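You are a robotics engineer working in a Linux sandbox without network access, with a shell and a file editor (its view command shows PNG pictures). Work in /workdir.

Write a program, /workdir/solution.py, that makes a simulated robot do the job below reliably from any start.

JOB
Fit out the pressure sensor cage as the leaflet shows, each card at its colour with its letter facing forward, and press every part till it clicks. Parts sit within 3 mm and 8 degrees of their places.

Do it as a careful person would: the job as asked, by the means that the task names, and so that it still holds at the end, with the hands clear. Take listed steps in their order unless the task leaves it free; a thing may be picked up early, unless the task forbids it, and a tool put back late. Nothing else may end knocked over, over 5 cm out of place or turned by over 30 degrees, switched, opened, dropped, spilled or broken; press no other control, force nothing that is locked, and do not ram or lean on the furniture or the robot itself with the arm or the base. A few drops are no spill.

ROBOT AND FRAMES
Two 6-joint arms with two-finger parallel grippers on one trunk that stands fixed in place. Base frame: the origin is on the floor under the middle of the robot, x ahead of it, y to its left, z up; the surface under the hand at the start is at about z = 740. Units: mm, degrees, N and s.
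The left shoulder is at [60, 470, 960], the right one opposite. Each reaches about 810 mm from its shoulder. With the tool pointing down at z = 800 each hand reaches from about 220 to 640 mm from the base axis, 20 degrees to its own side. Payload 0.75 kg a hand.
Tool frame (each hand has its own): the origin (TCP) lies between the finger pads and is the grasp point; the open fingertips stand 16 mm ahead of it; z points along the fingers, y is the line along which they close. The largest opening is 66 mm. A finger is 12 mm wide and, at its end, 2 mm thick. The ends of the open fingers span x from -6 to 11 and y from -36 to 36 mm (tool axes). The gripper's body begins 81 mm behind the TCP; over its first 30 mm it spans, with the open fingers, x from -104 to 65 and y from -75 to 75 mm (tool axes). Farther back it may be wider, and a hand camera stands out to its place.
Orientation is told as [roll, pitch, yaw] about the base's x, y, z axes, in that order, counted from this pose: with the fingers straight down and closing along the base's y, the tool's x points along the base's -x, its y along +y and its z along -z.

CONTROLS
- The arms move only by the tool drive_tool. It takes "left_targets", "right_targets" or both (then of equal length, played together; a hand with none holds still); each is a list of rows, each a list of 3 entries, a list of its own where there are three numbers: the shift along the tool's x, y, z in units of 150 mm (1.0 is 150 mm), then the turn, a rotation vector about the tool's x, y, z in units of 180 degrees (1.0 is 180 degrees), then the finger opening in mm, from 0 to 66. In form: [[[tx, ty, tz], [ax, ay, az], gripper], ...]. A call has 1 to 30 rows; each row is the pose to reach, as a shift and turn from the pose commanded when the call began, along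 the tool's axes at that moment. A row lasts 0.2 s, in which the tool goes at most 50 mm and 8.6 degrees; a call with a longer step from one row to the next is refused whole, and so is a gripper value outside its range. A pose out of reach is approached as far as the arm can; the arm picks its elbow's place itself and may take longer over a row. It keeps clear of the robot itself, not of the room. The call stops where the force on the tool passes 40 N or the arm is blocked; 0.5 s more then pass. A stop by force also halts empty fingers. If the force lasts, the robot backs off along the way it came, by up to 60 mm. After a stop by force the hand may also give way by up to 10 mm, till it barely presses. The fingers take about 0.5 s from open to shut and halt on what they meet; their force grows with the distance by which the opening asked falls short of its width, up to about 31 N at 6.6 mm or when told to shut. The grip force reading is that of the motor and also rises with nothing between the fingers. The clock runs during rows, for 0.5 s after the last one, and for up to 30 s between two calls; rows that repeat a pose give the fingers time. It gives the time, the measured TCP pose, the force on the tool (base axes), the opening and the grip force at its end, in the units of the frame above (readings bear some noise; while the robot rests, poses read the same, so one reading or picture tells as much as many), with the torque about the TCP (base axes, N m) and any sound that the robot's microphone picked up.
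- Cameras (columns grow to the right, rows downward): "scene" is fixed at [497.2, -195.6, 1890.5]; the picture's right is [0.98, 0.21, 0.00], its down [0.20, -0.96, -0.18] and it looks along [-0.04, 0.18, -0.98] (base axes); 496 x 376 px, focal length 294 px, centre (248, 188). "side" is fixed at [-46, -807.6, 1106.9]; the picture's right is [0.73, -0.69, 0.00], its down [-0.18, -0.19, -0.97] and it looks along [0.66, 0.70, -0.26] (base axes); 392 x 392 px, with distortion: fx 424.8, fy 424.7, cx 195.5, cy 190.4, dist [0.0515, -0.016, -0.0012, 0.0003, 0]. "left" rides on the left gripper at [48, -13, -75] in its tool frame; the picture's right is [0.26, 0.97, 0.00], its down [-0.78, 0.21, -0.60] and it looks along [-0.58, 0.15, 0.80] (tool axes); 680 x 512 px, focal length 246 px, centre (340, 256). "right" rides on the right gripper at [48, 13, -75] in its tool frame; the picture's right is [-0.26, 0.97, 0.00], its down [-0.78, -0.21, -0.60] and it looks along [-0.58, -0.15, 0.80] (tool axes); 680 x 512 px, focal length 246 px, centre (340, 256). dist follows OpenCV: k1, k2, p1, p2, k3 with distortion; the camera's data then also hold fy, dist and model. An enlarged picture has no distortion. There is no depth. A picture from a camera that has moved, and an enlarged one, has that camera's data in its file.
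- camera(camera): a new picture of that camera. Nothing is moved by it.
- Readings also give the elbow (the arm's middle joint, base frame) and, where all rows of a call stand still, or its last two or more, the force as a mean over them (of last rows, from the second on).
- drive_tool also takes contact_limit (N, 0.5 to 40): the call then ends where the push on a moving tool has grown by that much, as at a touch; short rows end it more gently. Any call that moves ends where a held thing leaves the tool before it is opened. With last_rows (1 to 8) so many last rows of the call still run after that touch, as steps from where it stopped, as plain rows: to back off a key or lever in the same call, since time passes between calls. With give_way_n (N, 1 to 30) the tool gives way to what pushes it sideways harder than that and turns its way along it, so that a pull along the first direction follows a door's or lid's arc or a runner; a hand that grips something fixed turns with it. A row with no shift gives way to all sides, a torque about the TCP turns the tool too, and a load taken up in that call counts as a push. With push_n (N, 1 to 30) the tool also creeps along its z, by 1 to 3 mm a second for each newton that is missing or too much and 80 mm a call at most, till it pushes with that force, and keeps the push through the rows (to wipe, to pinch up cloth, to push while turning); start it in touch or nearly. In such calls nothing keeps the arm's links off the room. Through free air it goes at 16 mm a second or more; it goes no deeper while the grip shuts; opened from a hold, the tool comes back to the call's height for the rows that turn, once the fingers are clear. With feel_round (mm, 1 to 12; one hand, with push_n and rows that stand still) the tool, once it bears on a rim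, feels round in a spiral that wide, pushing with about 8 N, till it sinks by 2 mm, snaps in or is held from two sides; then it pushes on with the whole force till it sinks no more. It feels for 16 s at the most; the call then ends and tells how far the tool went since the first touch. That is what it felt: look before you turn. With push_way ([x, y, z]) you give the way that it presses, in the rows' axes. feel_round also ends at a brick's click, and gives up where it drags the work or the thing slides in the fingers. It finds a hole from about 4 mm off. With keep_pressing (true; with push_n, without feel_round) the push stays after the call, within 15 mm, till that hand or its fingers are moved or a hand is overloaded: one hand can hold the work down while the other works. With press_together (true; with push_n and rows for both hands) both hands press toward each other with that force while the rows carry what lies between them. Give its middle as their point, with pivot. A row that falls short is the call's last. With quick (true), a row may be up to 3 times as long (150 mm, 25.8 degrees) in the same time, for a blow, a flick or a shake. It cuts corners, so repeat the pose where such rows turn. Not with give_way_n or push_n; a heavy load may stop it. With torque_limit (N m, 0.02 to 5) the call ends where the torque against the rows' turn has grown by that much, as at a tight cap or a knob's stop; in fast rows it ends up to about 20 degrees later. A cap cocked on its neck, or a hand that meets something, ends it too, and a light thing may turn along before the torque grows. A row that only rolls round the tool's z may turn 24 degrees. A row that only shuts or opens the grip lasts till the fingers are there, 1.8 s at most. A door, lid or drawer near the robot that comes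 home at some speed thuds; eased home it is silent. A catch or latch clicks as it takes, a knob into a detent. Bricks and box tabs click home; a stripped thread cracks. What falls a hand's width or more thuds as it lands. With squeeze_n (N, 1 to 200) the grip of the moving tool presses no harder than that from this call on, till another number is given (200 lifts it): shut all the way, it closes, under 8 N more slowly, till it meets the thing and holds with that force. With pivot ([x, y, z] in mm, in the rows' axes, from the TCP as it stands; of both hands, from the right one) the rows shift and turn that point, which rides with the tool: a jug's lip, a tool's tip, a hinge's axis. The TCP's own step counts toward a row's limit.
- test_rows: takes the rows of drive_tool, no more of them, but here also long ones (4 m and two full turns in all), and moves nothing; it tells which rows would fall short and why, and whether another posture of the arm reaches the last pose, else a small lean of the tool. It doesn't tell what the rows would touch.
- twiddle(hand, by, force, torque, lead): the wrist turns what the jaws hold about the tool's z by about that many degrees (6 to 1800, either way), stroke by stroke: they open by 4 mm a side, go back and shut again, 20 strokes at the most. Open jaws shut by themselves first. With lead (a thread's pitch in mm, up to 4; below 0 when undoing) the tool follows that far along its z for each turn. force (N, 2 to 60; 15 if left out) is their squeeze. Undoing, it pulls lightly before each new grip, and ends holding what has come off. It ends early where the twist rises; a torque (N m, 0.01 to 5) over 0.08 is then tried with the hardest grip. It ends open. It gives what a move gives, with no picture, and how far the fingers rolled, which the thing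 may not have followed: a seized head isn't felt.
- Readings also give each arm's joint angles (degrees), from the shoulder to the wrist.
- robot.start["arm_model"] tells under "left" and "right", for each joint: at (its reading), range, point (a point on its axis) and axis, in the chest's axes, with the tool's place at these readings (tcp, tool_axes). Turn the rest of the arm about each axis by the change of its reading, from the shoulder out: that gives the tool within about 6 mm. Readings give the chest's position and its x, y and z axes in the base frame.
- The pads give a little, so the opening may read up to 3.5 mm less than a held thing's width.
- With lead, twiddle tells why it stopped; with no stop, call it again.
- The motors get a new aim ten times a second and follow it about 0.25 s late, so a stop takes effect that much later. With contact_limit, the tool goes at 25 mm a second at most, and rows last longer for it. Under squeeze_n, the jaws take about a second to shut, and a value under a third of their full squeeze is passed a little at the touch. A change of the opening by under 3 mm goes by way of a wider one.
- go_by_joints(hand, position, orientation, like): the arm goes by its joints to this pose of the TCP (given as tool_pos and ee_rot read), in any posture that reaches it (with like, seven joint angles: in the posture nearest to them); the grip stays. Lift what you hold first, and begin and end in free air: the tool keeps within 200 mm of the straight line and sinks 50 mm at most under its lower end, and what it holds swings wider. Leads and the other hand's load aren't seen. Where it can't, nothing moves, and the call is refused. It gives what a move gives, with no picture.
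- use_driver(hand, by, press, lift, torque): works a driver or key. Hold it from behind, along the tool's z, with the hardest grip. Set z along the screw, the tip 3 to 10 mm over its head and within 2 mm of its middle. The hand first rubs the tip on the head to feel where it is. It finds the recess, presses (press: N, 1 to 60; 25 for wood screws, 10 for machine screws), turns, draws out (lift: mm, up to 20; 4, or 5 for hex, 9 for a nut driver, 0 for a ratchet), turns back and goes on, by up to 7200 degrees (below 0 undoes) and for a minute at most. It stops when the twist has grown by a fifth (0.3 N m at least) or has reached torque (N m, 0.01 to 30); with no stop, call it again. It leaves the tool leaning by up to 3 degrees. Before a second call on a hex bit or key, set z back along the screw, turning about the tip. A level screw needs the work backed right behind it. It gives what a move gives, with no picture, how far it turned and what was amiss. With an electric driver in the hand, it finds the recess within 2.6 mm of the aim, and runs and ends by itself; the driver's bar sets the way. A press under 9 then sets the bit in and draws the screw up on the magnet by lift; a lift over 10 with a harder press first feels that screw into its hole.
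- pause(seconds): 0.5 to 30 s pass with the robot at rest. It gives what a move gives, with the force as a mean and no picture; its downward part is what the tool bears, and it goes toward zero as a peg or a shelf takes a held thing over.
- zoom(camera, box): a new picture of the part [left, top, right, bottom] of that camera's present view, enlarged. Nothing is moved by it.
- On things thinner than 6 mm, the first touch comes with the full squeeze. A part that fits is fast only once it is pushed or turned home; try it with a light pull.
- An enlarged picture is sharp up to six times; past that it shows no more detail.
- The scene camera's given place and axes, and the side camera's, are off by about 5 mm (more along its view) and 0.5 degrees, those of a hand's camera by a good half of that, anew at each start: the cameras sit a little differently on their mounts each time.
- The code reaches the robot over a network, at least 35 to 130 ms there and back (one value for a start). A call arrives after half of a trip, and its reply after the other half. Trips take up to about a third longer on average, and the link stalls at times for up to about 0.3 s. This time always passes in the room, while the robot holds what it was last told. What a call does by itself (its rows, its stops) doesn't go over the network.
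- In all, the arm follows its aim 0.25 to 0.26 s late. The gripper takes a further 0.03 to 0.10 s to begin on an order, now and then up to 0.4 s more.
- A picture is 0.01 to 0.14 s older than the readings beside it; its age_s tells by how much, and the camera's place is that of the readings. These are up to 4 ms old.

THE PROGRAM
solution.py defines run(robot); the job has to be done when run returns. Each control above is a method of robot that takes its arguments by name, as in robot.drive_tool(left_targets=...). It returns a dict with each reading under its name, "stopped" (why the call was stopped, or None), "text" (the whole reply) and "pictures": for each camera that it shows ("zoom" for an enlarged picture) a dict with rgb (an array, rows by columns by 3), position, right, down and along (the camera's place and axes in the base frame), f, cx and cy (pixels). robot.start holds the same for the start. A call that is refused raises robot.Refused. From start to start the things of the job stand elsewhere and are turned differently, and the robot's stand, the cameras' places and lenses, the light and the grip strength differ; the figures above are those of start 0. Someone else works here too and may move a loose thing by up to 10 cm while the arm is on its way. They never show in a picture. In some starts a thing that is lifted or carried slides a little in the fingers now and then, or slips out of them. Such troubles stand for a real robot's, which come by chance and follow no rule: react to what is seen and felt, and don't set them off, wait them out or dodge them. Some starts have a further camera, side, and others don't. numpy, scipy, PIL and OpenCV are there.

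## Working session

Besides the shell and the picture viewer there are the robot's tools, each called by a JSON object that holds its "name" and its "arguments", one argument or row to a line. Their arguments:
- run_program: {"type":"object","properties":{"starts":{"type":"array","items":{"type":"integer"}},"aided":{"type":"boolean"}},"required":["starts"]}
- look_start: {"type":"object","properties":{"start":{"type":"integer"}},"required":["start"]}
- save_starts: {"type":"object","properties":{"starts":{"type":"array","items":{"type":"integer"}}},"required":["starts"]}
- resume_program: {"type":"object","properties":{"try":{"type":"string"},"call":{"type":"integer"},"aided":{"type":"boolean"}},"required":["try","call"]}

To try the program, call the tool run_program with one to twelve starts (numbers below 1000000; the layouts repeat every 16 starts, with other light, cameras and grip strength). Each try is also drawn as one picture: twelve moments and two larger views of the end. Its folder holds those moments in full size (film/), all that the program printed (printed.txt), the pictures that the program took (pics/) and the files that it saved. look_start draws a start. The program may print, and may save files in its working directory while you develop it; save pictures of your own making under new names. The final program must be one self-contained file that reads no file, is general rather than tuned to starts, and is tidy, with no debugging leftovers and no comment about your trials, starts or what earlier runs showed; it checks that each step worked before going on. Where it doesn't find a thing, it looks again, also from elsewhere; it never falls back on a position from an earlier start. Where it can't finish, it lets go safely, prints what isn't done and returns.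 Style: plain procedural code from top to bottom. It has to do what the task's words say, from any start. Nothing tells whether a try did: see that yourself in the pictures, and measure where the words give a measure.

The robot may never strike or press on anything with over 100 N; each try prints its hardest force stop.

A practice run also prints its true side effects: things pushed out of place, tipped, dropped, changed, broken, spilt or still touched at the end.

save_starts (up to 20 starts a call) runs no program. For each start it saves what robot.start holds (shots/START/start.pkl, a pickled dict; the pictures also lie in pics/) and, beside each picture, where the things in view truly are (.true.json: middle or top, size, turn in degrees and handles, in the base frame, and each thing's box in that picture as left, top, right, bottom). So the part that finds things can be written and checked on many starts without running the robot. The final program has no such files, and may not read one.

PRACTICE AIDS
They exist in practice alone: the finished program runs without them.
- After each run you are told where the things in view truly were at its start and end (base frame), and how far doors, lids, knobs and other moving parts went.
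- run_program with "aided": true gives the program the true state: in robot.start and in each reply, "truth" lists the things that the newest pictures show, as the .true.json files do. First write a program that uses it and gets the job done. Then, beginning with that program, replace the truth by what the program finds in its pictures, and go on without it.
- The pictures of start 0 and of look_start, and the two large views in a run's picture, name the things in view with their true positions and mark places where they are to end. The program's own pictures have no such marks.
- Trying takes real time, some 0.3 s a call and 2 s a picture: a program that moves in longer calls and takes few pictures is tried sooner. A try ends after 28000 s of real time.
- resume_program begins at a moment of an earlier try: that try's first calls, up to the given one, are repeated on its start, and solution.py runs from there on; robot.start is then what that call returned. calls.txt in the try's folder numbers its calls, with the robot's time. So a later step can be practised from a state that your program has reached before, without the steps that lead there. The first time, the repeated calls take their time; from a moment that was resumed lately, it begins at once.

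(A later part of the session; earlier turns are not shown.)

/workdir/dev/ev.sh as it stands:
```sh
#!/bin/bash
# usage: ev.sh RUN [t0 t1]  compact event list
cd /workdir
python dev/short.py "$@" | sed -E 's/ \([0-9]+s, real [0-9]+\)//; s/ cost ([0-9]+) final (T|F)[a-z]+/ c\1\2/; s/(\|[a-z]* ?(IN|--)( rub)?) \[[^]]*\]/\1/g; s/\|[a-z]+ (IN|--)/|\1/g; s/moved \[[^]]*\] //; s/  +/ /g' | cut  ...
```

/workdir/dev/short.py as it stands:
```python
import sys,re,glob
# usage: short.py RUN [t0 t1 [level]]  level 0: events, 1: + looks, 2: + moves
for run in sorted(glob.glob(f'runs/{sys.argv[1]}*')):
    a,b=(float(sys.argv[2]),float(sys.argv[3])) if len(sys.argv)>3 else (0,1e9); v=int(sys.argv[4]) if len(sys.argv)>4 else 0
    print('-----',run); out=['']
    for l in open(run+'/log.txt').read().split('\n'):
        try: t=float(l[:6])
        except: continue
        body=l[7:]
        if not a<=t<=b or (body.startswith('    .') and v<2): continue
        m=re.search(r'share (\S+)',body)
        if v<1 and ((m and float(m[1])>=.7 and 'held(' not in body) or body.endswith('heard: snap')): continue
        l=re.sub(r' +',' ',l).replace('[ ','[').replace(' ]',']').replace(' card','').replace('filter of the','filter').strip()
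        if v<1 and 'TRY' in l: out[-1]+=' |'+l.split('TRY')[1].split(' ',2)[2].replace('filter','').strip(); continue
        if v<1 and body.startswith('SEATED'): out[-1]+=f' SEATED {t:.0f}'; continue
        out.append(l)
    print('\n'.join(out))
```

```bash
cd /workdir && dev/ev.sh 034_start101 | tail -40; python dev/short.py 034_start101 405 510 2 | cut -c1-190
```

```text
206.5 == green left c16T w 44.0 tilts 10 10 to [363. -48.] |IN rub SEATED 243
245.9 INSPECTED blue (array([592., 261., 785.]), array([0. , -0.01, 1.]))
245.9 == blue left c18T w 44.0 tilts 15 15 to [361. -80.] |IN rub SEATED 283
285.5 INSPECTED black (array([615., 159., 782.]), array([-0., 0., 1.]))
285.5 == black left c50T w 26.0 tilts 35 36 to [344. -115.] |IN
331.0 ! drive_tool left hand out of reach, approached as far as the arm can: row 1 (row 1: the arm would meet the robot's body; s
333.0 ! drive_tool left hand out of reach, approached as far as the arm can: row 1 (row 1: the arm would meet the robot's body; s SEATED 334
346.0 INSPECTED lock bar (array([721., -422., 763.]), array([-0.02, 0.06, 1.]))
346.0 == lock bar right c61F w 11.6 tilts 32 35 to [346. -327.]
370.1 #48 held(0.71) lock bar share 0.78 at [347.6 -324.7 766.6] up 1.0
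382.0 INSPECTED lock bar (array([341., -329., 758.]), array([-0.01, 0. , 1.]))
382.0 == lock bar right c6T w 25.4 tilts 10 11 to [323. -48.]
404.4 #53 look(0.52) cage share 0.67 at [339.9 -38.7 739.8] up 1.0 |-- rub |IN rub
429.9 ! drive_tool heard: pop SEATED 432
453.2 ! drive_tool heard: pop
454.6 THUMB lock bar 22 1
454.6 == lock bar right c9T w 25.4 tilts 12 11 to [318. -36.] |-- rub |IN rub
501.0 ! drive_tool heard: pop SEATED 503
518.5 THUMB black 24 0
526.7 THUMB blue 24 0
538.4 THUMB green 24 0
553.4 THUMB yellow 24 0
565.1 THUMB red 24 0
571.5 INSPECTED filter red (array([489., -251., 766.]), array([0.01, -0. , 1.]))
571.5 == filter red right c3T w 21.0 tilts 10 10 to [367. 30.] |IN SEATED 594
596.3 INSPECTED filter yellow (array([436., -275., 757.]), array([0.01, 0. , 1.]))
596.3 == filter yellow right c1T w 21.0 tilts 1 1 to [365. -3.]
611.7 #75 held(0.80) filter yellow share 0.81 at [361.6 -4.5 863.7] up 1.0 |IN rub SEATED 627
629.6 INSPECTED filter green (array([495., -349., 766.]), array([0.01, 0. , 1.]))
629.6 == filter green right c1T w 21.0 tilts 1 1 to [359. -36.] |-- |IN rub SEATED 667
670.9 INSPECTED filter blue (array([605., -543., 757.]), array([0.02, 0. , 1.]))
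670.9 == filter blue right c1T w 21.0 tilts 1 2 to [355. -68.] |-- rub |IN SEATED 708
710.5 INSPECTED terminal block (array([587., -372., 766.]), array([-0., 0., 1.]))
710.5 == terminal block right c59F w 32.0 tilts 25 25 to [470. -1.]
747.1 INSPECTED terminal block (array([468., 1., 758.]), array([0., -0., 1.]))
747.1 == terminal block left c16T w 32.0 tilts 20 20 to [361. 80.]
765.6 #99 held(0.75) terminal block share 0.84 at [360.8 77.3 781.3] up 1.0 |IN SEATED 775
782.0 INSPECTED fuse carrier (array([556., -476., 764.]), array([0.02, 0. , 1.]))
782.0 == fuse carrier right c6T w 19.0 tilts 1 0 to [330. -157.]
810.3 #103 held(0.77) fuse carrier share 0.78 at [333.7 -163. 871.9] up 1.0 |IN rub SEATED 826
----- runs/034_start101

406.0 . r move/travel 2 [315.6 -36.5 872.8] F [-1.3 -3.9 -0.4] w 24.9 sag [-0.3 -0.7 -0.7 0.4 0. -0.]
406.0 #54 held lock bar share 0.91 moved [0. -0.1 -0.2 0.2 -0.3 -0.] at [319.7 -37. 842.5] up 1.0
406.0 #55 look cage share 0.77 moved [-0.1 0.5 0.4 -0.1 0.4 0.] at [339.8 -38.2 740.2] up 1.0
408.0 . r move/travel 5 [318.9 -33.5 837.7] F [0.2 0.3 0.4] w 24.9 sag [-0.2 -0.6 -0.4 0.2 0.1 0.1]
408.0 #56 held lock bar share 0.93 moved [0. 0.2 0.2 -0.2 0.3 0.1] at [322.7 -33.6 807.5] up 1.0
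408.0 #57 look cage share 0.86 moved [0.3 -0.3 -0.4 -0. -0.9 0.] at [340.1 -38.5 739.8] up 1.0
410.6 . r move/enter 2 [321.7 -36.2 824.6] F [0.6 0. 0.5] w 24.9 miss [1.84 -3.17 3.52 -0.32]
411.3 . r nudge/enter 1 [318.5 -36.9 824.1] F [-0.9 -0.2 -0.3] w 24.9 miss [-0.72 -0.81 3.06 -0.42]
412.1 . r nudge/enter 1 [318.4 -35.6 824.3] F [-0.6 -2.2 -1.7] w 24.9 miss [0.59 -0.09 3.2 0.11]
412.8 . r dip/enter 1 [317.6 -35.1 822.3] F [-1.8 -2.1 3.] w 24.9 miss [0.46 0.8 1.28 0.37]
413.6 . r dip/enter 1 [317.7 -35.2 821.9] F [-0.1 -3. 4.1] w 24.9 miss [0.43 0.61 0.87 0.36]
416.5 . r rub/rub 12 [317.9 -35.2 821.8] F [-0.5 -3.9 3.8] w 24.9 miss [0.59 0.38 0.76 0.53]
417.3 . r dip/enter 1 [318. -35.2 821.8] F [-1.8 -4.3 4.7] w 24.9 miss [0.64 0.3 0.76 0.53]
417.3 TRY lock b -- rub [0.6 0.3 0.8]
418.1 . r move/enter 1 [317.2 -34.9 822.1] F [-0.5 -0.2 -2.4] w 24.9 miss [0.32 1.24 1.06 0.33]
418.8 . r nudge/enter 1 [317.7 -34.2 822.5] F [1.4 1.4 -2.5] w 24.9 miss [1.31 1.23 1.4 0.2]
419.6 . r nudge/enter 1 [317.8 -34.3 824.2] F [0.6 2.4 -2.5] w 24.9 miss [1.26 1.05 3.09 0.1]
420.3 . r nudge/enter 1 [317.8 -34.4 824.4] F [1.7 2.8 -2.1] w 24.9 miss [1.17 1. 3.29 0.1]
421.1 . r nudge/enter 1 [318.7 -35. 824.7] F [1.1 3.4 -1.6] w 24.9 miss [1.19 -0.05 3.59 0.]
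421.9 . r dip/enter 1 [318.8 -34.6 824.6] F [-0.2 -1.3 0.1] w 24.9 miss [1.6 0.08 3.52 -0.06]
422.7 . r dip/enter 1 [319.1 -34.9 824.1] F [-0.3 -2.3 0.3] w 24.9 miss [1.45 -0.34 3.01 0.02]
423.5 . r dip/enter 1 [319.3 -35. 822.7] F [-0.7 -0.8 -0.1] w 24.9 miss [1.43 -0.58 1.59 -0.]
424.2 . r dip/enter 1 [319.5 -34.9 822.4] F [-0.9 -1.2 1.8] w 24.9 miss [1.62 -0.75 1.28 -0.01]
427.2 . r rub/rub 12 [318.6 -36.4 818.3] F [-0.7 -0.5 -0.6] w 24.9 miss [-0.14 -0.75 -2.74 0.14]
427.9 . r dip/enter 1 [319. -35.5 817.8] F [0.1 0.4 -0.4] w 24.9 miss [1. -0.62 -3.29 0.2]
427.9 TRY lock b IN rub [1. -0.6 -3.3]
427.9 ! drive_tool heard: snap
428.9 . r push/press_home 2 [319.2 -36.5 811.2] F [5.1 9.8 16.1] w 24.9 miss [0.38 -1.12 -9.86 0.12]
429.9 . r push/leave_in_seat 2 [319.1 -36. 810.9] F [-0.1 2. 3.] w 24.9
429.9 ! drive_tool heard: pop
431.0 . r set_opening/let_go 2 [320.5 -36.9 810.8] F [0.3 0.7 0.6] w 39.2
432.4 . r move/back_off 4 [313.5 -37.3 856.7] F [0.4 -0.1 -2.] w 39.2 sag [0.2 -0.9 -0.4 0.3 -0.2 0.1]
432.4 SEATED lock bar
439.9 . r move/travel 15 [221.6 -515.2 981.5] F [-0.1 0.4 -1.8] w 39.2 sag [0.3 0.1 -0.7 -0.4 0.6 0.9]
443.7 . RESYNC left [0. 0. 0. -0.07 0. 0.]
443.7 . l move/travel 16 [327. -29. 852.4] F [-2.2 3.9 1.1] w 2.3 sag [-0.2 -1.7 -1.3 -0.8 -0.3 0.4]
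443.7 #58 look lock bar share 0.90 moved [-0.3 -0.3 0.4 0.9 -0.6 -0.1] at [322.3 -36.5 779.7] up 1.0
445.0 . l move/approach 3 [322.3 -40.4 857.5] F [-0.2 0.7 -0.5] w 2.3
446.0 . RESYNC left [0. -0.23 0. 0. 0. 0.]
446.0 . l move/approach 2 [323.1 -42. 845.9] F [1.2 0.5 1.9] w 2.3
446.7 . RESYNC left [0. -0.12 0. -0.07 -0.3 0.]
446.7 . l nudge/settle 1 [321.5 -39.4 845.9] F [1.3 -1.9 -0.8] w 2.3
447.9 . RESYNC left [0. -0.22 0. 0. -0.12 0.]
447.9 . l move/approach 3 [322.7 -41.3 831.5] F [0.4 -0.2 1.7] w 2.3
448.6 . l nudge/settle 1 [321.2 -39.3 829.8] F [2.7 -4.8 -0.2] w 2.3
449.4 . l nudge/settle 1 [320.8 -39. 829.9] F [-0.2 -1.2 -1.8] w 2.3
450.1 . l nudge/settle 1 [321.4 -39.7 830.2] F [0.2 -0.5 -1.9] w 2.3
450.9 . RESYNC left [0. -0.05 0. 0. 0. 0.]
450.9 . l nudge/settle 1 [320.7 -40.5 830.2] F [0.8 -0.2 -1.1] w 2.3
450.9 ! drive_tool heard: snap
452.1 . l push/thumb 2 [321.3 -40.5 829.4] F [2.3 -6.1 26.5] w 2.3
453.2 . l push/thumb 2 [320.9 -40.7 829.8] F [0.5 -0.8 2.] w 2.4
453.2 ! drive_tool heard: pop
454.6 . RESYNC left [0. -0.17 0. 0. 0. 0.]
454.6 . l move/back_off 4 [319.8 -41. 873.8] F [-0.4 0.2 -1.4] w 2.3 sag [-0.1 -1.9 -0. -0.5 -0.7 0.5]
454.6 THUMB lock bar 22 1
454.6 == lock bar right cost 9 final True w 25.4 tilts 12 11 to [318. -36.] (9s, real 673)
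463.0 . l move/travel 15 [215.5 513.9 983.4] F [-1.4 0.2 -0.7] w 2.3 sag [0.2 0.9 -1. -0.4 -0.7 0.8]
470.0 . r move/travel 15 [307. -38.6 851.] F [-1. -4. 0.2] w 37.2 sag [-0. -0.4 -0.9 0.5 0.1 -0.3]
470.0 #59 look lock bar share 0.89 moved [0.6 0.6 1.2 -0.7 0.8 0.2] at [322.9 -36. 780.9] up 1.0
471.3 . r move/approach 3 [311.1 -34.6 836.6] F [-1.5 -3.1 0.5] w 37.2
472.3 . r move/approach 2 [315. -34.8 826.8] F [-1.5 -2.5 0.3] w 37.2
473.4 . r move/approach 3 [319.3 -34.4 812.6] F [-1.7 -0.8 1.8] w 37.2
474.2 . r nudge/settle 1 [319.6 -34.8 812.4] F [-0.4 0.1 0.5] w 37.2
474.9 . r nudge/settle 1 [319.6 -34.9 812.3] F [0.5 -0.3 0.] w 37.2
475.7 . r nudge/settle 1 [318. -36.4 809.4] F [0.9 2.2 0.1] w 37.2
476.4 . r nudge/settle 1 [317.7 -36.7 809.4] F [1.1 2.9 -2.] w 37.2
478.0 . r set_opening/grip 4 [317.7 -36. 810.2] F [1.4 2.3 0.1] w 25.2
479.2 . r move/take 3 [316.6 -38.7 829.7] F [0.1 -0.2 -1.9] w 25.2
480.7 . r move/travel 5 [319.5 -33.7 879.5] F [0.3 0.8 1.4] w 25.2 sag [0.3 -0.3 -0.8 0.1 0.5 0.]
480.7 #60 held lock bar share 0.93 moved [0.1 -0.5 1.5 0.4 0.4 -0.1] at [324.6 -34.4 850.7] up 1.0
480.7 #61 look cage share 0.87 moved [-0.5 0.1 0.2 0. 0.9 -0.] at [339.7 -38.3 739.9] up 1.0
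482.9 . r move/travel 5 [318.9 -34.1 834.4] F [-0.2 0.8 0.7] w 25.2 sag [0.2 -0.6 -0.5 0.5 0.3 0.2]
482.9 #62 held lock bar share 0.95 moved [0. 0. 0.2 -0.1 0.2 0.] at [323.8 -35.5 805.7] up 1.0
482.9 #63 look cage share 0.85 moved [-0. -0.2 -0.2 -0. -0.6 0.1] at [339.6 -38.5 739.7] up 1.0
484.1 . r move/enter 1 [317.7 -33.3 824.3] F [-0.3 0.1 0.4] w 25.2 miss [1.84 0.3 4.77 -0.17]
484.9 . r dip/enter 1 [317.3 -33.4 821.1] F [-0.9 -3.2 3.5] w 25.2 miss [1.46 0.54 1.54 -0.24]
485.6 . r dip/enter 1 [317.3 -33.4 820.7] F [-0.6 -3.1 6.1] w 25.2 miss [1.41 0.53 1.13 -0.26]
488.6 . r rub/rub 12 [317.2 -33.3 820.6] F [-0.8 -3.3 6.9] w 25.2 miss [1.66 0.55 1.06 -0.2]
489.4 . r dip/enter 1 [317.3 -33.3 820.6] F [-2.3 -3.3 8.3] w 25.2 miss [1.71 0.47 1.06 -0.2]
489.4 TRY lock b -- rub [1.7 0.5 1.1]
490.1 . r move/enter 1 [316.5 -34.3 820.7] F [0.9 1.2 -2.5] w 25.2 miss [0.29 0.68 1.13 -0.16]
490.9 . r nudge/enter 1 [316.7 -35.1 820.9] F [0.2 1.4 -2.2] w 25.2 miss [-0.45 0.08 1.39 -0.21]
491.6 . r nudge/enter 1 [316.9 -33.5 821.1] F [0. 1.8 -2.9] w 25.2 miss [1.28 0.79 1.56 0.27]
492.4 . r nudge/enter 1 [316.5 -34.2 822.5] F [0.9 2.7 -2.3] w 25.2 miss [0.35 0.77 2.93 0.14]
493.1 . r nudge/enter 1 [317.2 -32.3 823.5] F [1.4 3.5 -1.5] w 25.2 miss [2.77 1.27 3.94 0.19]
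493.9 . r nudge/enter 1 [316.7 -34.4 823.2] F [1.2 1.3 -1.9] w 25.2 miss [0.37 0.46 3.65 0.07]
494.7 . r dip/enter 1 [316.7 -35.9 820.9] F [-0.6 -2.1 0.5] w 25.2 miss [-1.16 -0.29 1.38 -0.03]
495.4 . r dip/enter 1 [317. -36. 820.7] F [-1. -0.2 0.1] w 25.2 miss [-1.11 -0.56 1.08 -0.13]
498.4 . r rub/rub 12 [317.5 -35.8 817.1] F [-0.1 0.3 -3.] w 25.2 miss [-0.73 -0.91 -2.44 0.02]
499.1 . r dip/enter 1 [317.4 -36. 816.] F [0. -0.9 1.] w 25.2 miss [-0.95 -0.93 -3.54 0.01]
499.1 TRY lock b IN rub [-1. -0.9 -3.5]
499.1 ! drive_tool heard: snap
500.1 . r push/press_home 2 [318.5 -36.2 809.6] F [3.5 7.6 17.1] w 25.2 miss [-0.43 -1.85 -9.99 -0.13]
501.0 . r push/leave_in_seat 2 [318.1 -35.9 809.3] F [1.5 4.8 2.3] w 25.2
501.0 ! drive_tool heard: pop
502.0 . r set_opening/let_go 2 [316.9 -38.2 807.6] F [0.8 1.2 0.1] w 39.2
503.4 . r move/back_off 4 [311.9 -37.9 853.9] F [0.7 0.1 -1.7] w 39.2 sag [0.3 -0.8 -0.8 0.2 -0.1 0.2]
503.4 SEATED lock bar
```

```bash
cd /workdir && python dev/short.py 034_start101 305 346 2 | cut -c1-190; ls runs/034_start101 | head -30; grep -c snap runs/034_start101/log.txt; grep "heard" runs/034_start101/log.txt; cat src/40_parts.py | head -130
```

```text
----- runs/034_start101

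307.3 . l move/travel 21 [588.7 154.8 855.7] F [1.2 -2. -1.2] w 37.8 sag [0.2 -0.6 0.1 0.3 -0.1 -0.]
307.3 #41 look black share 0.95 moved [0.1 -0.8 -1.1 -0.1 -0. 0.] at [615.4 158. 748.3] up 1.0
308.6 . l move/approach 3 [596.5 159.6 836.7] F [-3.7 1.8 0.1] w 37.8
309.7 . l move/approach 3 [603.8 156.2 827.3] F [-3.8 2. 0.8] w 37.8
310.5 . l nudge/settle 1 [604.4 159.1 827.] F [1. 0.2 -1.2] w 37.8
311.6 . l move/approach 3 [612.7 157. 817.1] F [-3. 0.9 0.6] w 37.8
312.4 . l nudge/settle 1 [613.1 158.1 815.6] F [-2.9 1.5 0.3] w 37.8
314.0 . l set_opening/grip 4 [613.8 158.1 816.] F [-3.7 0.5 0.5] w 25.2
315.1 . l move/take 3 [612.3 157.8 832.6] F [1.2 0.1 -2.9] w 25.2
319.0 . RESYNC left [0. 0. -0.14 0. 0. 0.]
319.0 . l move/travel 16 [342.3 -114.1 911.7] F [-2. 6.2 -0.2] w 25.2 sag [0.5 -0.2 -1.8 -0.3 0.5 0.1]
319.0 #42 held black share 0.82 moved [-0.6 0.5 0.5 0.3 -0. -0.4] at [345. -113.8 845.] up 1.0
319.0 #43 look cage share 0.93 moved [0.4 0.5 0.8 0.8 -0.5 -0.1] at [345.4 -48.5 739.4] up 1.0
321.6 . l move/travel 4 [346.1 -118.7 858.7] F [0.1 -0.7 0.4] w 25.2 sag [0.5 -0.9 0.3 -0.2 -0.1 -0.1]
321.6 #44 held black share 0.85 moved [-0.1 0.2 -0. 0.3 0.1 0.1] at [349.2 -118.6 792.] up 1.0
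321.6 #45 look cage share 0.84 moved [-0.2 -0.4 0.4 0. 0.2 -0.] at [345.2 -48.8 739.8] up 1.0
324.0 . l move/enter 2 [345.1 -116.8 843.5] F [0.2 -0.7 0.1] w 25.2 miss [1.26 0.67 2.89 0.18]
324.7 . l nudge/enter 1 [345.4 -117.6 847.] F [0.6 -4.4 -1.3] w 25.2 miss [2.07 0.66 6.31 0.08]
325.7 . l nudge/enter 1 [344.4 -115.6 839.6] F [-1.6 6.9 -1.2] w 25.2 miss [-0.91 0.83 -1.03 0.21]
326.4 . l nudge/enter 1 [343.9 -116.9 840.] F [0.9 -2.9 -2.7] w 25.2 miss [0.13 -0.37 -0.65 0.01]
327.2 . l nudge/enter 1 [344.4 -117.3 843.6] F [2.2 -5.3 -2.5] w 25.2 miss [0.92 -0.09 2.97 -0.09]
328.2 . l dip/enter 1 [343.7 -116.1 838.8] F [-0.5 1.3 -0.8] w 25.2 miss [-0.88 -0.24 -1.88 -0.26]
328.9 . l dip/enter 1 [343.8 -115.9 837.1] F [0.7 -1.4 0.1] w 25.2 miss [-1.01 -0.08 -3.59 -0.27]
328.9 TRY black IN [-1. -0.1 -3.6]
330.1 . l move/press_home 3 [343.6 -115.7 828.8] F [0. -3.5 2.5] w 25.2 miss [-0.38 0.13 -11.85 -0.13]
330.1 ! drive_tool left hand out of reach, approached as far as the arm can: row 2 (row 2: the arm would meet the robot's body; s heard: snap
331.0 . l push/press_home 2 [343.7 -114.5 820.7] F [5.6 -11.8 14.1] w 25.2 miss [-1.5 0.81 -19.9 -0.33]
331.0 ! drive_tool left hand out of reach, approached as far as the arm can: row 1 (row 1: the arm would meet the robot's body; s
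331.8 . l push/leave_in_seat 2 [343.7 -114.4 820.7] F [4.4 -12.1 14.1] w 25.2
333.0 . l set_opening/let_go 2 [337.6 -111. 807.8] F [1.8 -6.7 10.7] w 32.6
333.0 ! drive_tool left hand out of reach, approached as far as the arm can: row 1 (row 1: the arm would meet the robot's body; s
333.7 . l move/back_off 4 [337.6 -110.9 807.8] F [2. -7.3 9.7] w 32.6 sag [0.4 -1.4 0.4 -0.1 -0.2 -0.3]
333.7 SEATED black
342.2 . RESYNC left [1.89 0. 0. -1.67 -1.23 2.54]
342.2 . l move/travel 19 [209.3 516.2 983.3] F [-1. -0.4 -2.] w 32.9 sag [1.2 0.5 -0.1 -1.4 -1.3 1.8]
346.0 . r move/travel 16 [677.8 -437.8 887.7] F [-5.8 -0.5 -1.1] w 65.8 sag [0. -1.2 0.7 -0.3 -0.8 0.1]
346.0 #46 inspect lock bar share 0.91 moved [-3.1 2.6 4.6 0.9 1.3 -1.] at [720.1 -422.3 746.8] up 1.0
346.0 INSPECTED lock bar (array([721., -422., 763.]), array([-0.02, 0.06, 1.]))
346.0 == lock bar right cost 61 final False w 11.6 tilts 32 35 to [346. -327.] (9s, real 541)
calls.txt
film
film.png
find000.pkl
find013.pkl
joints.pkl
log.txt
note001.pkl
note002.pkl
note003.pkl
note004.pkl
note005.pkl
note006.pkl
note007.pkl
note008.pkl
note009.pkl
note010.pkl
note011.pkl
note012.pkl
note014.pkl
note015.pkl
note016.pkl
note017.pkl
note018.pkl
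note019.pkl
note020.pkl
note021.pkl
note022.pkl
note023.pkl
note024.pkl
14
 159.2   ! drive_tool heard: snap
 198.9   ! drive_tool heard: snap
 238.1   ! drive_tool heard: snap
 278.1   ! drive_tool heard: snap
 330.1   ! drive_tool left hand out of reach, approached as far as the arm can: row 2 (row 2: the arm would meet the robot's body; s heard: snap
 427.9   ! drive_tool heard: snap
 429.9   ! drive_tool heard: pop
 450.9   ! drive_tool heard: snap
 453.2   ! drive_tool heard: pop
 499.1   ! drive_tool heard: snap
 501.0   ! drive_tool heard: pop
 589.3   ! drive_tool heard: snap
 619.4   ! drive_tool heard: snap
 662.6   ! drive_tool heard: snap
 702.9   ! drive_tool heard: snap
 770.4   ! drive_tool heard: snap
 821.2   ! drive_tool heard: snap

# ---------------------------------------------------------------- the things of the job

RGB = {"red": (190, 40, 35), "yellow": (220, 180, 25), "green": (35, 140, 65), "blue": (30, 70, 185),
       "orange": (215, 95, 30), "purple": (105, 50, 150), "board": (70, 105, 140), "brass": (170, 130, 55)}
# What the colours look like from above, beside a table of grey 140.
SHADE = {"red": (129, 35, 32), "yellow": (163, 136, 31), "green": (33, 94, 52), "blue": (33, 62, 138),
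         "orange": (180, 92, 45), "purple": (92, 58, 135), "board": (66, 88, 114), "black": (34, 36, 40),
         "white": (195, 199, 207), "grey": (100, 107, 122)}
HUE = {name: hue_of(rgb) for name, rgb in RGB.items()}
DARK, BRIGHT = -np.ones(3) / 2.6, np.ones(3) / 2.6


@lru_cache(maxsize=None)
def finger_model(opening):
    """Both fingers in the tool frame, as stacked boxes that hide what lies behind them."""
    model = new_model(2.0)
    for side in (-1, 1):
        def across(*ys):
            return side * (opening / 2 + np.array(ys))
        for z in np.arange(16.0, -58, -5.3):
            back = 20.5 - z
            add_box(model, (-2 - 0.365 * back, 9 + 0.2 * back), across(0.1 * back - 0.9, min(2.4 + 0.445 * back, 27)),
                    (z - 5.6, z), edges=False)
        add_box(model, (10, 25), across(4.5, 27), (-59, -38), edges=False)
        add_box(model, (10, 28.5), across(5, 27), (-57, -44), edges=False)
        add_box(model, (-22, 22), across(5, 28), (-80, -57), edges=False)
    return model


# The cage's frame: on the table under the plate's middle, x toward its back, y to the left.
SLOT_X, PLATE_TOP, RACK_TOP = 7.3, 14.0, 34.8
SLOT_Y = {"red": 70.05, "yellow": 37.05, "green": 4.0, "blue": -29.0, "black": -66.05}
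PIN_X, PIN_Y, COLLAR_TOP, PIN_TOP = -16.9, 93.0, 39.8, 51.5
SOCKET_Y, SOCKET_TOP, HOLDER_TOP = 120.2, 25.7, 31.3
CARD_TOP, NIPPLE_X, BOARD_TOP = 66.0, 12.0, 8.0


def cage_model():
    model = new_model(3.5)
    add_box(model, (-55.2, 55.2), (-140, 140), (0.5, PLATE_TOP), rounding=1.4)
    rack = (PLATE_TOP, RACK_TOP)
    add_box(model, (-33, -27.5), (-100, 100), rack)
    add_box(model, (42.4, 48.1), (-100, 100), rack)
    ends = [100]
    for name, y in SLOT_Y.items():
        half = 13.75 if name == "black" else 9.75
        ends += [y + half, y - half]
        add_label(model, (-44.3, y, PLATE_TOP + 0.1), 8.15 * X, (half + 1.1) * Y, hue=HUE.get(name, DARK), weight=1.5)
        for side in (-1, 1):
            strip = [(x, y + 4 * side, PLATE_TOP + 0.1) for x in (-16, 30)]
            model["marks"].append(line_rows(*strip, Z, 1e-3 * side * Y, 3.5, hue=DARK, weight=0.5))
    for wall in np.reshape(ends + [-100], (6, 2)):
        add_box(model, (-27.5, 42.4), wall, rack)
    socket = (PLATE_TOP, SOCKET_TOP)
    for side in (-1, 1):
        add_box(model, SLOT_X + side * np.array([16.9, 21.1]), (SOCKET_Y - 13, SOCKET_Y + 13), socket)
        add_box(model, (SLOT_X - 16.9, SLOT_X + 16.9), SOCKET_Y + side * np.array([8.75, 13]), socket)
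        add_tube(model, PIN_X, side * PIN_Y, (RACK_TOP, COLLAR_TOP), 5.7, weight=0.6)
        add_tube(model, PIN_X, side * PIN_Y, (COLLAR_TOP, PIN_TOP - 0.6), 3.0, rounding=1.0, weight=0.6)
    add_tube(model, SLOT_X, -SOCKET_Y, (PLATE_TOP, HOLDER_TOP), 10.35, hue=DARK)
    add_spot(model, SLOT_X, -SOCKET_Y, HOLDER_TOP + 0.1, 4.6, hue=DARK)
    return finish_model(model)


def board_model(side):
    """The left board (side 1) has rails for the cards, the right one pegs and a block."""
    model = new_model(5.0)
    add_box(model, (-120, 120), (-130, 130), (0, BOARD_TOP), rounding=1.0, hue=HUE["board"])
    add_label(model, (-110.5, 0, BOARD_TOP + 0.1), 6.2 * X, 55 * Y, weight=0.5)
    if side > 0:
        for y in (113, 87, 63, 37, 13, -13, -37, -63, -85, -119):
            add_box(model, (-14, 34), (y - 2, y + 2), (BOARD_TOP, 20), edges=False)
    else:
        add_box(model, (-77, -53), (-67, -43), (BOARD_TOP, 26), edges=False)
        for y in (90, 30, -30, -90):
            add_box(model, (2.5, 7.5), (y - 2.5, y + 2.5), (BOARD_TOP, 15), edges=False)
    return finish_model(model)


# The parts' frames: at the middle of the foot, with the axes that they have in the cage.


def card_model(colour):
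    model = new_model(2.0)
    half, look = (13, {"hue": DARK, "rounding": 2.2}) if colour == "black" else (9, {"hue": HUE[colour], "rounding": 1.7})
    add_box(model, (-34, 34), (-half, half), (0, 26), **look)
    add_box(model, (-10, 34), (-half, half), (18, CARD_TOP), **look)
    add_label(model, (-10.1, 0, 51), 10 * Z, 7 * Y, hue=BRIGHT)
    if colour == "black":
        add_spot(model, 2, 0, CARD_TOP + 0.3, 2, hue=HUE["green"])
        add_spot(model, 12, 0, CARD_TOP + 0.3, 2, hue=HUE["orange"])
    else:
        add_tube(model, NIPPLE_X, 0, (CARD_TOP, CARD_TOP + 8), 3, rounding=0.7)
    return finish_model(model)


def bar_model():
    model = new_model(3.0)
    add_box(model, (-7, 7), (-104, 104), (0, 8.2))
    add_box(model, (-5.8, 5.8), (-12.7, 12.7), (7.2, 33.5), rounding=2.3, hue=DARK, weight=2.0)
    for side in (-1, 1):
        add_spot(model, 0, side * PIN_Y, 8.25, 3.65)
    rows = finish_model(model)["rows"]
    rows[(np.abs(rows[:, 1]) > 103.9) | (norm(rows[:, 9:12], axis=1) < 0.5), 16] = 5  # the ends and the holes tell most
    return model


@lru_cache(maxsize=None)
def filter_model():
    model = new_model(1.2)
    add_tube(model, 0, 0, (0, 11.3), 6.55)
    add_tube(model, 0, 0, (11.3, 21.6), 10.5, rounding=0.5)
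    add_tube(model, 0, 0, (21.6, 24.5), (10, 2.85), weight=0.3)
    add_tube(model, 0, 0, (24.5, 27.8), 2.85, weight=0.5)
    add_tube(model, 0, 0, (27.8, 33.4), (3.45, 2.3), weight=0.5)
    return finish_model(model)


def terminal_model():
    model = new_model(1.5)
    add_box(model, (-16, 16), (-8, 8), (0, 35.7), rounding=1.6, hue=HUE["orange"])
    for x in (-9.5, 0, 9.5):
        add_spot(model, x, 0, 36.15, 3, hue=-HUE["orange"])
    return finish_model(model)


def fuse_model():
    model = new_model(1.2)
    add_tube(model, 0, 0, (0, 16), 4, weight=0.5)
```

```bash
cd /workdir; for d in runs/0[23]*_start*; do n=$(grep -c "heard: pop" $d/log.txt 2>/dev/null); if [ "$n" != "0" ] && [ -n "$n" ]; then echo $d $n; fi; done
```

```text
runs/021_start8 2
runs/022_start8 2
runs/023_start8 11
runs/024_start45 1
runs/026_start48 1
runs/026_start54 1
runs/027_start53 1
runs/028_start56 1
runs/028_start58 1
runs/028_start59 2
runs/028_start60 1
runs/032_start81 2
runs/032_start82 1
runs/034_start101 3
runs/034_start108 1
runs/034_start109 2
```

```bash
cd /workdir && ls runs/034_start101 | grep -v note; cat runs/034_start101/printed.txt; for r in 032_start81 032_start82 034_start108 034_start109 028_start59 028_start60 028_start58; do echo == $r; grep -B3 -A1 "heard: pop" runs/$r/log.txt | sed -E 's/ +/ /g' | cut -c1-130; done; sed -n 130,200p src/40_parts.py
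```

```text
calls.txt
film
film.png
find000.pkl
find013.pkl
joints.pkl
log.txt
pics
printed.txt
sights_left.pkl
sights_right.pkl
solution.py
Not done: a fitted part was heard to come loose.
== 032_start81
 580.9 . l push/press_home 2 [367.8 87.5 793.1] F [ 7.9 -9.7 9.4] w 30.5 miss [ -2.19 0.93 -10.06 0.24]
 580.9 ! drive_tool heard: snap
 581.9 . l push/press_home 2 [368.3 87. 792.3] F [ 8.3 -9.4 19. ] w 30.5 miss [ -1.36 1.1 -10.85 0.32]
 581.9 ! drive_tool heard: pop
 582.8 . l push/leave_in_seat 2 [368. 86.7 792.2] F [-0.3 0.2 2.2] w 30.5 
--
 616.9 . r move/approach 3 [326.3 -33.2 807.6] F [-1.1 -1.8 1.3] w 37.7 
 617.6 . r nudge/settle 1 [327.2 -31.6 808.1] F [ 0. -0.8 0.1] w 37.7 
 619.2 . r set_opening/grip 4 [327.1 -31. 808.3] F [ 0.1 -1. -0.7] w 25.0 
 619.2 ! drive_tool heard: pop
 620.4 . r move/take 3 [326.2 -32.4 827.1] F [ 0. -0.1 -2.3] w 25.0 
== 032_start82
 500.1 . r push/press_home 2 [329.4 -26.7 813.8] F [ 8.8 13.4 19. ] w 25.0 miss [ -0.57 0.04 -10.81 0.16]
 501.1 . r push/leave_in_seat 2 [329.8 -26.9 814. ] F [2.1 6. 3.8] w 25.0 
 502.3 . r set_opening/let_go 2 [328. -30.8 811.1] F [ 0.5 -0.3 0.9] w 40.1 
 502.3 ! drive_tool heard: pop
 503.6 . r move/back_off 4 [321.9 -30.5 854.8] F [ 0.6 1.2 -1.5] w 40.1 sag [ 0.4 -1.2 0.2 0.5 -0.6 -0.3]
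== 034_start108
 423.4 ! drive_tool heard: snap
 424.4 . r push/press_home 2 [321.7 -48.4 811.5] F [ 5.9 8.9 18.1] w 25.0 miss [ -0.6 0.09 -10.45 0.06]
 425.5 . r push/leave_in_seat 2 [321.9 -48.1 811.5] F [-2.1 -1.2 6. ] w 25.0 
 425.5 ! drive_tool heard: pop
 427.1 . r set_opening/let_go 2 [322.1 -48.2 811.6] F [-0.4 -0.6 0.3] w 39.1 
== 034_start109
 645.0 . l dip/enter 1 [364.7 89.9 791.5] F [-0.5 0.2 10.2] w 30.8 miss [ -0.49 0.66 -10.68 0.24]
 645.0 TRY termin IN rub [ -0.5 0.7 -10.7]
 646.0 . l push/leave_in_seat 2 [364.7 89.9 791.5] F [-1. 0.2 7.6] w 30.8 
 646.0 ! drive_tool heard: pop
 648.4 . l set_opening/let_go 2 [364.7 90.1 791.3] F [-0.7 1.4 0.6] w 45.8 
--
 680.6 . r move/approach 3 [322.1 -29.9 813.9] F [ 0.7 -0.1 0.3] w 37.4 
 681.4 . r nudge/settle 1 [320.6 -30.1 811.5] F [-0.4 -0.3 0.4] w 37.4 
 683.0 . r set_opening/grip 4 [320.3 -29.8 811.4] F [-0.5 -2. 4.2] w 25.1 
 683.0 ! drive_tool heard: pop
 684.1 . r move/take 3 [318.1 -32.9 830.1] F [ 1.1 1.3 -1.7] w 25.1 
== 028_start59
 611.7 . r move/travel 14 [328.1 69.3 860.8] F [-1.7 -2.2 0.2] w 19.3 
 611.7 #82 held(0.64) filter of the red card share 0.64 moved [ 1.3 -0.2 0.3 -0. 2.4 -0.2] at [330.5 67.8 830.8] up 1.0
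 611.7 #83 look cage share 0.95 moved [ 1.5 -0.2 -1.1 0.5 -1.6 -0.3] at [324.4 6.9 738.9] up 1.0
 611.7 ! drive_tool heard: pop
 614.1 . r move/enter 2 [332.3 73.2 855.8] F [-2.3 1.4 0. ] w 19.3 miss [-5.1 3.48 -2.23 -0.03]
--
1506.2 . r nudge/settle 1 [304. 7.6 813.7] F [ 0.4 -1.9 7.8] w 37.4 
1507.2 . r nudge/settle 1 [304. 7.7 813.3] F [ 2. -0.9 10.6] w 37.4 
1508.8 . r set_opening/grip 4 [304.1 5. 813.7] F [-0.2 -5.7 14.4] w 25.4 
1508.8 ! drive_tool heard: pop
1509.9 . r move/take 3 [302.5 3.4 822.6] F [ 6.6 6.1 -6.4] w 25.4 
== 028_start60
 945.1 . r nudge/settle 1 [306. -43.8 825.8] F [ 1. 1. -0.3] w 37.3 
 946.3 . r move/approach 3 [310. -44.6 809.9] F [-1. -1.8 1.3] w 37.3 
 947.8 . r set_opening/grip 4 [310. -43.4 809.7] F [-1.4 -2.2 1.3] w 25.2 
 947.8 ! drive_tool heard: pop
 949.0 . r move/take 3 [308.9 -45. 828.7] F [ 0.3 -0.6 -2.1] w 25.2 
== 028_start58
1712.4 . l move/approach 3 [309.9 16.4 824.1] F [-2.3 3.8 0.8] w 37.7 
1713.6 . l move/approach 3 [314. 16. 811.2] F [-1.5 2.4 1. ] w 37.7 
1715.1 . l set_opening/grip 4 [314.3 16.1 811.2] F [-3.7 4.9 4.6] w 25.4 
1715.1 ! drive_tool heard: pop
1716.3 . l move/take 3 [313.7 17.4 829.9] F [-0.1 0.1 -1.3] w 25.4 
    add_tube(model, 0, 0, (0, 16), 4, weight=0.5)
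    add_tube(model, 0, 0, (16, 34), 9.5, rounding=1.0, hue=HUE["purple"])
    return finish_model(model)


def tip_model():
    """The outlines of the wide open fingers' tips, as the hand's camera sees them."""
    model = new_model(1.5)
    front, edge, rear = np.array([(8.52, 33, 15.39), (8.32, 34.79, 15.39), (-1.33, 32.83, 14.96)])
    heel, knuckle, middle = np.array([(-23.19, 38.96, -45), (15.83, 51.58, -22.4), (0, 41, -12)])
    for side in (-1, 1):
        for a, b in ((front, rear), (rear, heel), (edge, knuckle), (edge, front)):
            a, b, inner = np.array([a, b, middle]) * (1, side, 1)
            face = unit(np.array([48, 0, -75]) - a)
            out = unit(np.cross(b - a, face))
            out *= np.sign(out @ (a - inner))
            model["rows"].append(line_rows(a, b, face, 1e-3 * out, np.sqrt(norm(b - a) / 3), hue=DARK))
    return finish_model(model)


def new_thing(name, model, colour, **more):
    usual = {"pose": None, "last": np.array([400.0, 0, 740]), "sure": False, "seated": False, "side": 0,
             "hints": [], "holds": None, "makeshifts": None, "vain_drags": [], "big": model["radius"] > 140,
             "turns": [0], "rests": [np.eye(4)]}
    return SimpleNamespace(name=name, model=model, colour=colour, **{**usual, **more})


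def new_part(name, model, colour, seat, depth, force, grips, rests, turns=(0,)):
    """A part goes depth mm into its seat (cage frame) under that force, and looks the same after each of its turns.

    A grip is the point between the pads, the closing axis, the width and a cost.
    A rest is a turn from upright in which the part can lie.
    """
    rests = [pose(R=turn(v)) for v in [0 * Z] + rests]
    rests = [pose(-Z * apply(T, model["corners"])[:, 2].min()) @ T for T in rests]
    return new_thing(name, model, colour, seat=flat_pose(*seat), depth=depth, force=force, grips=grips,
                     rests=rests, turns=list(turns))


def new_parts():
    """The parts in the leaflet's order."""
    parts, round_part = [], range(0, 360, 15)
    for colour, y in SLOT_Y.items():
        thickness = 26 if colour == "black" else 18
        grips = [((8, 0, 58), Y, thickness, 0), ((12, 0, 56), X, 44, 12), ((-20, 0, 13), Z, 26, 25),
                 ((-20, 0, 13), Y, thickness, 25), ((22, 0, 16), Y, thickness, 25)]
        parts.append(new_part(colour + " card", card_model(colour), colour, (SLOT_X, y, PLATE_TOP),
                              RACK_TOP - PLATE_TOP, 24, grips, [90 * X, -90 * X, 90 * Y]))
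    grips = [((0, 0, 23), Y, 25.4, 0), ((0, 0, 23), X, 11.6, 6), ((0, 45, 4), X, 14, 25), ((0, -45, 4), X, 14, 25)]
    parts.append(new_part("lock bar", bar_model(), "black", (PIN_X, 0, COLLAR_TOP), PIN_TOP - COLLAR_TOP, 22,
                          grips, [92 * Y], (0, 180)))
    for colour in list(SLOT_Y)[:4]:
        seat = SLOT_X + NIPPLE_X, SLOT_Y[colour], PLATE_TOP + CARD_TOP
        parts.append(new_part(f"filter of the {colour} card", filter_model(), "white", seat, 8, 13,
                              [((0, 0, 16.5), Y, 21, 0)], [90 * Y], round_part))
    grips = [((0, 0, 26), Y, 16, 0), ((0, 0, 26), X, 32, 3)]
    parts.append(new_part("terminal block", terminal_model(), "orange", (SLOT_X, SOCKET_Y, PLATE_TOP),
                          SOCKET_TOP - PLATE_TOP, 17, grips, [90 * X, 90 * Y, 180 * X], (0, 180)))
    parts.append(new_part("fuse carrier", fuse_model(), "purple", (SLOT_X, -SOCKET_Y, HOLDER_TOP - 16), 16, 19,
                          [((0, 0, 26), Y, 19, 0), ((0, 0, 22), Y, 19, 4)], [90 * Y, 180 * Y], round_part))
    return parts
```

```bash
cd /workdir && for r in 032_start81 034_start109 032_start82 034_start108; do echo == $r; grep -E "heard|THUMB|SEATED|==" runs/$r/log.txt | sed -E 's/ +/ /g' | cut -c1-90 | awk '/pop/{f=1} f' | head -24; cat runs/$r/printed.txt; done
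```

```text
== 032_start81
 581.9 ! drive_tool heard: pop
 585.2 SEATED terminal block
 601.5 THUMB lock bar 22 0
 601.5 == lock bar right cost 8 final True w 25.4 tilts 15 15 to [328. -33.] (6s, real 119
 619.2 ! drive_tool heard: pop
 657.6 ! drive_tool heard: snap
 662.1 SEATED lock bar
 677.7 ! drive_tool heard: snap
 681.0 THUMB terminal block 17 1
 687.6 == fuse carrier right cost 7 final True w 19 tilts 6 5 to [ 345. -151.] (13s, real 
 724.8 ! drive_tool heard: snap
 729.7 SEATED fuse carrier
All parts are fitted and have clicked.
== 034_start109
 646.0 ! drive_tool heard: pop
 649.8 SEATED terminal block
 666.0 THUMB lock bar 22 0
 666.0 == lock bar right cost 8 final True w 25.4 tilts 10 11 to [323. -30.] (9s, real 991
 683.0 ! drive_tool heard: pop
 691.6 ! drive_tool heard: snap
 696.9 SEATED lock bar
 712.8 ! drive_tool heard: snap
 716.1 THUMB terminal block 17 1
 721.9 == fuse carrier right cost 83 final False w 19.0 tilts 1 0 to [ 345. -271.] (32s, r
 772.8 == fuse carrier right cost 54 final True w 19.0 tilts 41 50 to [ 348. -157.] (44s, 
 828.5 ! drive_tool heard: snap
 833.0 SEATED fuse carrier
All parts are fitted and have clicked.
== 032_start82
 502.3 ! drive_tool heard: pop
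 503.6 SEATED lock bar
 510.6 ! drive_tool heard: snap
 515.3 THUMB lock bar 22 1
 517.6 == filter of the red card right cost 3 final True w 21 tilts 12 10 to [383. 36.] (1
 538.2 ! drive_tool heard: snap
 542.4 SEATED filter of the red card
 545.6 == filter of the yellow card right cost 0 final True w 21 tilts 1 1 to [378. 4.] (3
 565.9 ! drive_tool heard: snap
 570.3 SEATED filter of the yellow card
 574.3 == filter of the green card right cost 96 final False w 21 tilts 15 0 to [ 345. -28
 620.7 == filter of the green card right cost 29 final True w 21 tilts 38 50 to [376. -40.
 647.5 ! drive_tool heard: snap
 652.0 SEATED filter of the green card
 676.4 == filter of the blue card right cost 1 final True w 21 tilts 1 1 to [367. -61.] (3
 696.0 ! drive_tool heard: snap
 700.5 SEATED filter of the blue card
 705.9 == terminal block left cost 15 final True w 32 tilts 15 15 to [380. 91.] (1s, real 
 727.2 ! drive_tool heard: snap
 731.7 SEATED terminal block
 739.1 == fuse carrier right cost 52 final True w 19 tilts 40 49 to [ 350. -157.] (25s, re
 793.9 == fuse carrier None (25s, real 1602)
 826.5 == fuse carrier None (24s, real 1674)
 858.1 == fuse carrier None (23s, real 1744)
Trouble: the fuse carrier is not where it was.
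Trouble: there is no way to take the fuse carrier.
Trouble: there is no way to take the fuse carrier.
Trouble: there is no way to take the fuse carrier.
Trouble: there is no way to take the fuse carrier.
Trouble: there is no way to take the fuse carrier.
Trouble: there is no way to take the fuse carrier.
Trouble: there is no way to take the fuse carrier.
Trouble: there is no way to take the fuse carrier.
Trouble: there is no way to take the fuse carrier.
Trouble: there is no way to take the fuse carrier.
Trouble: there is no way to take the fuse carrier.
Not done: the fuse carrier is not fitted.
== 034_start108
 425.5 ! drive_tool heard: pop
 428.5 SEATED lock bar
 435.5 ! drive_tool heard: snap
 440.3 THUMB lock bar 22 1
 443.4 == filter of the red card right cost 2 final True w 21.0 tilts 6 5 to [364. 24.] (2
 463.0 ! drive_tool heard: snap
 468.0 SEATED filter of the red card
 471.2 == filter of the yellow card right cost 0 final True w 21.0 tilts 1 1 to [363. -10.
 495.4 ! drive_tool heard: snap
 502.8 SEATED filter of the yellow card
 505.5 == filter of the green card right cost 29 final True w 21.0 tilts 41 40 to [364. -5
 563.4 ! drive_tool heard: snap
 568.0 SEATED filter of the green card
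 571.4 == filter of the blue card right cost 1 final True w 21.0 tilts 1 1 to [361. -76.] 
 592.3 ! drive_tool heard: snap
 600.1 SEATED filter of the blue card
 604.4 == terminal block right cost 84 final False w 32.0 tilts 49 50 to [470. -6.] (7s, r
 637.1 == terminal block left cost 16 final True w 32.0 tilts 20 20 to [352. 73.] (5s, rea
 665.3 ! drive_tool heard: snap
 670.7 SEATED terminal block
 682.8 == fuse carrier right cost 8 final True w 19.0 tilts 5 5 to [ 346. -169.] (36s, rea
 728.6 ! drive_tool heard: snap
 733.3 SEATED fuse carrier
All parts are fitted and have clicked.
```

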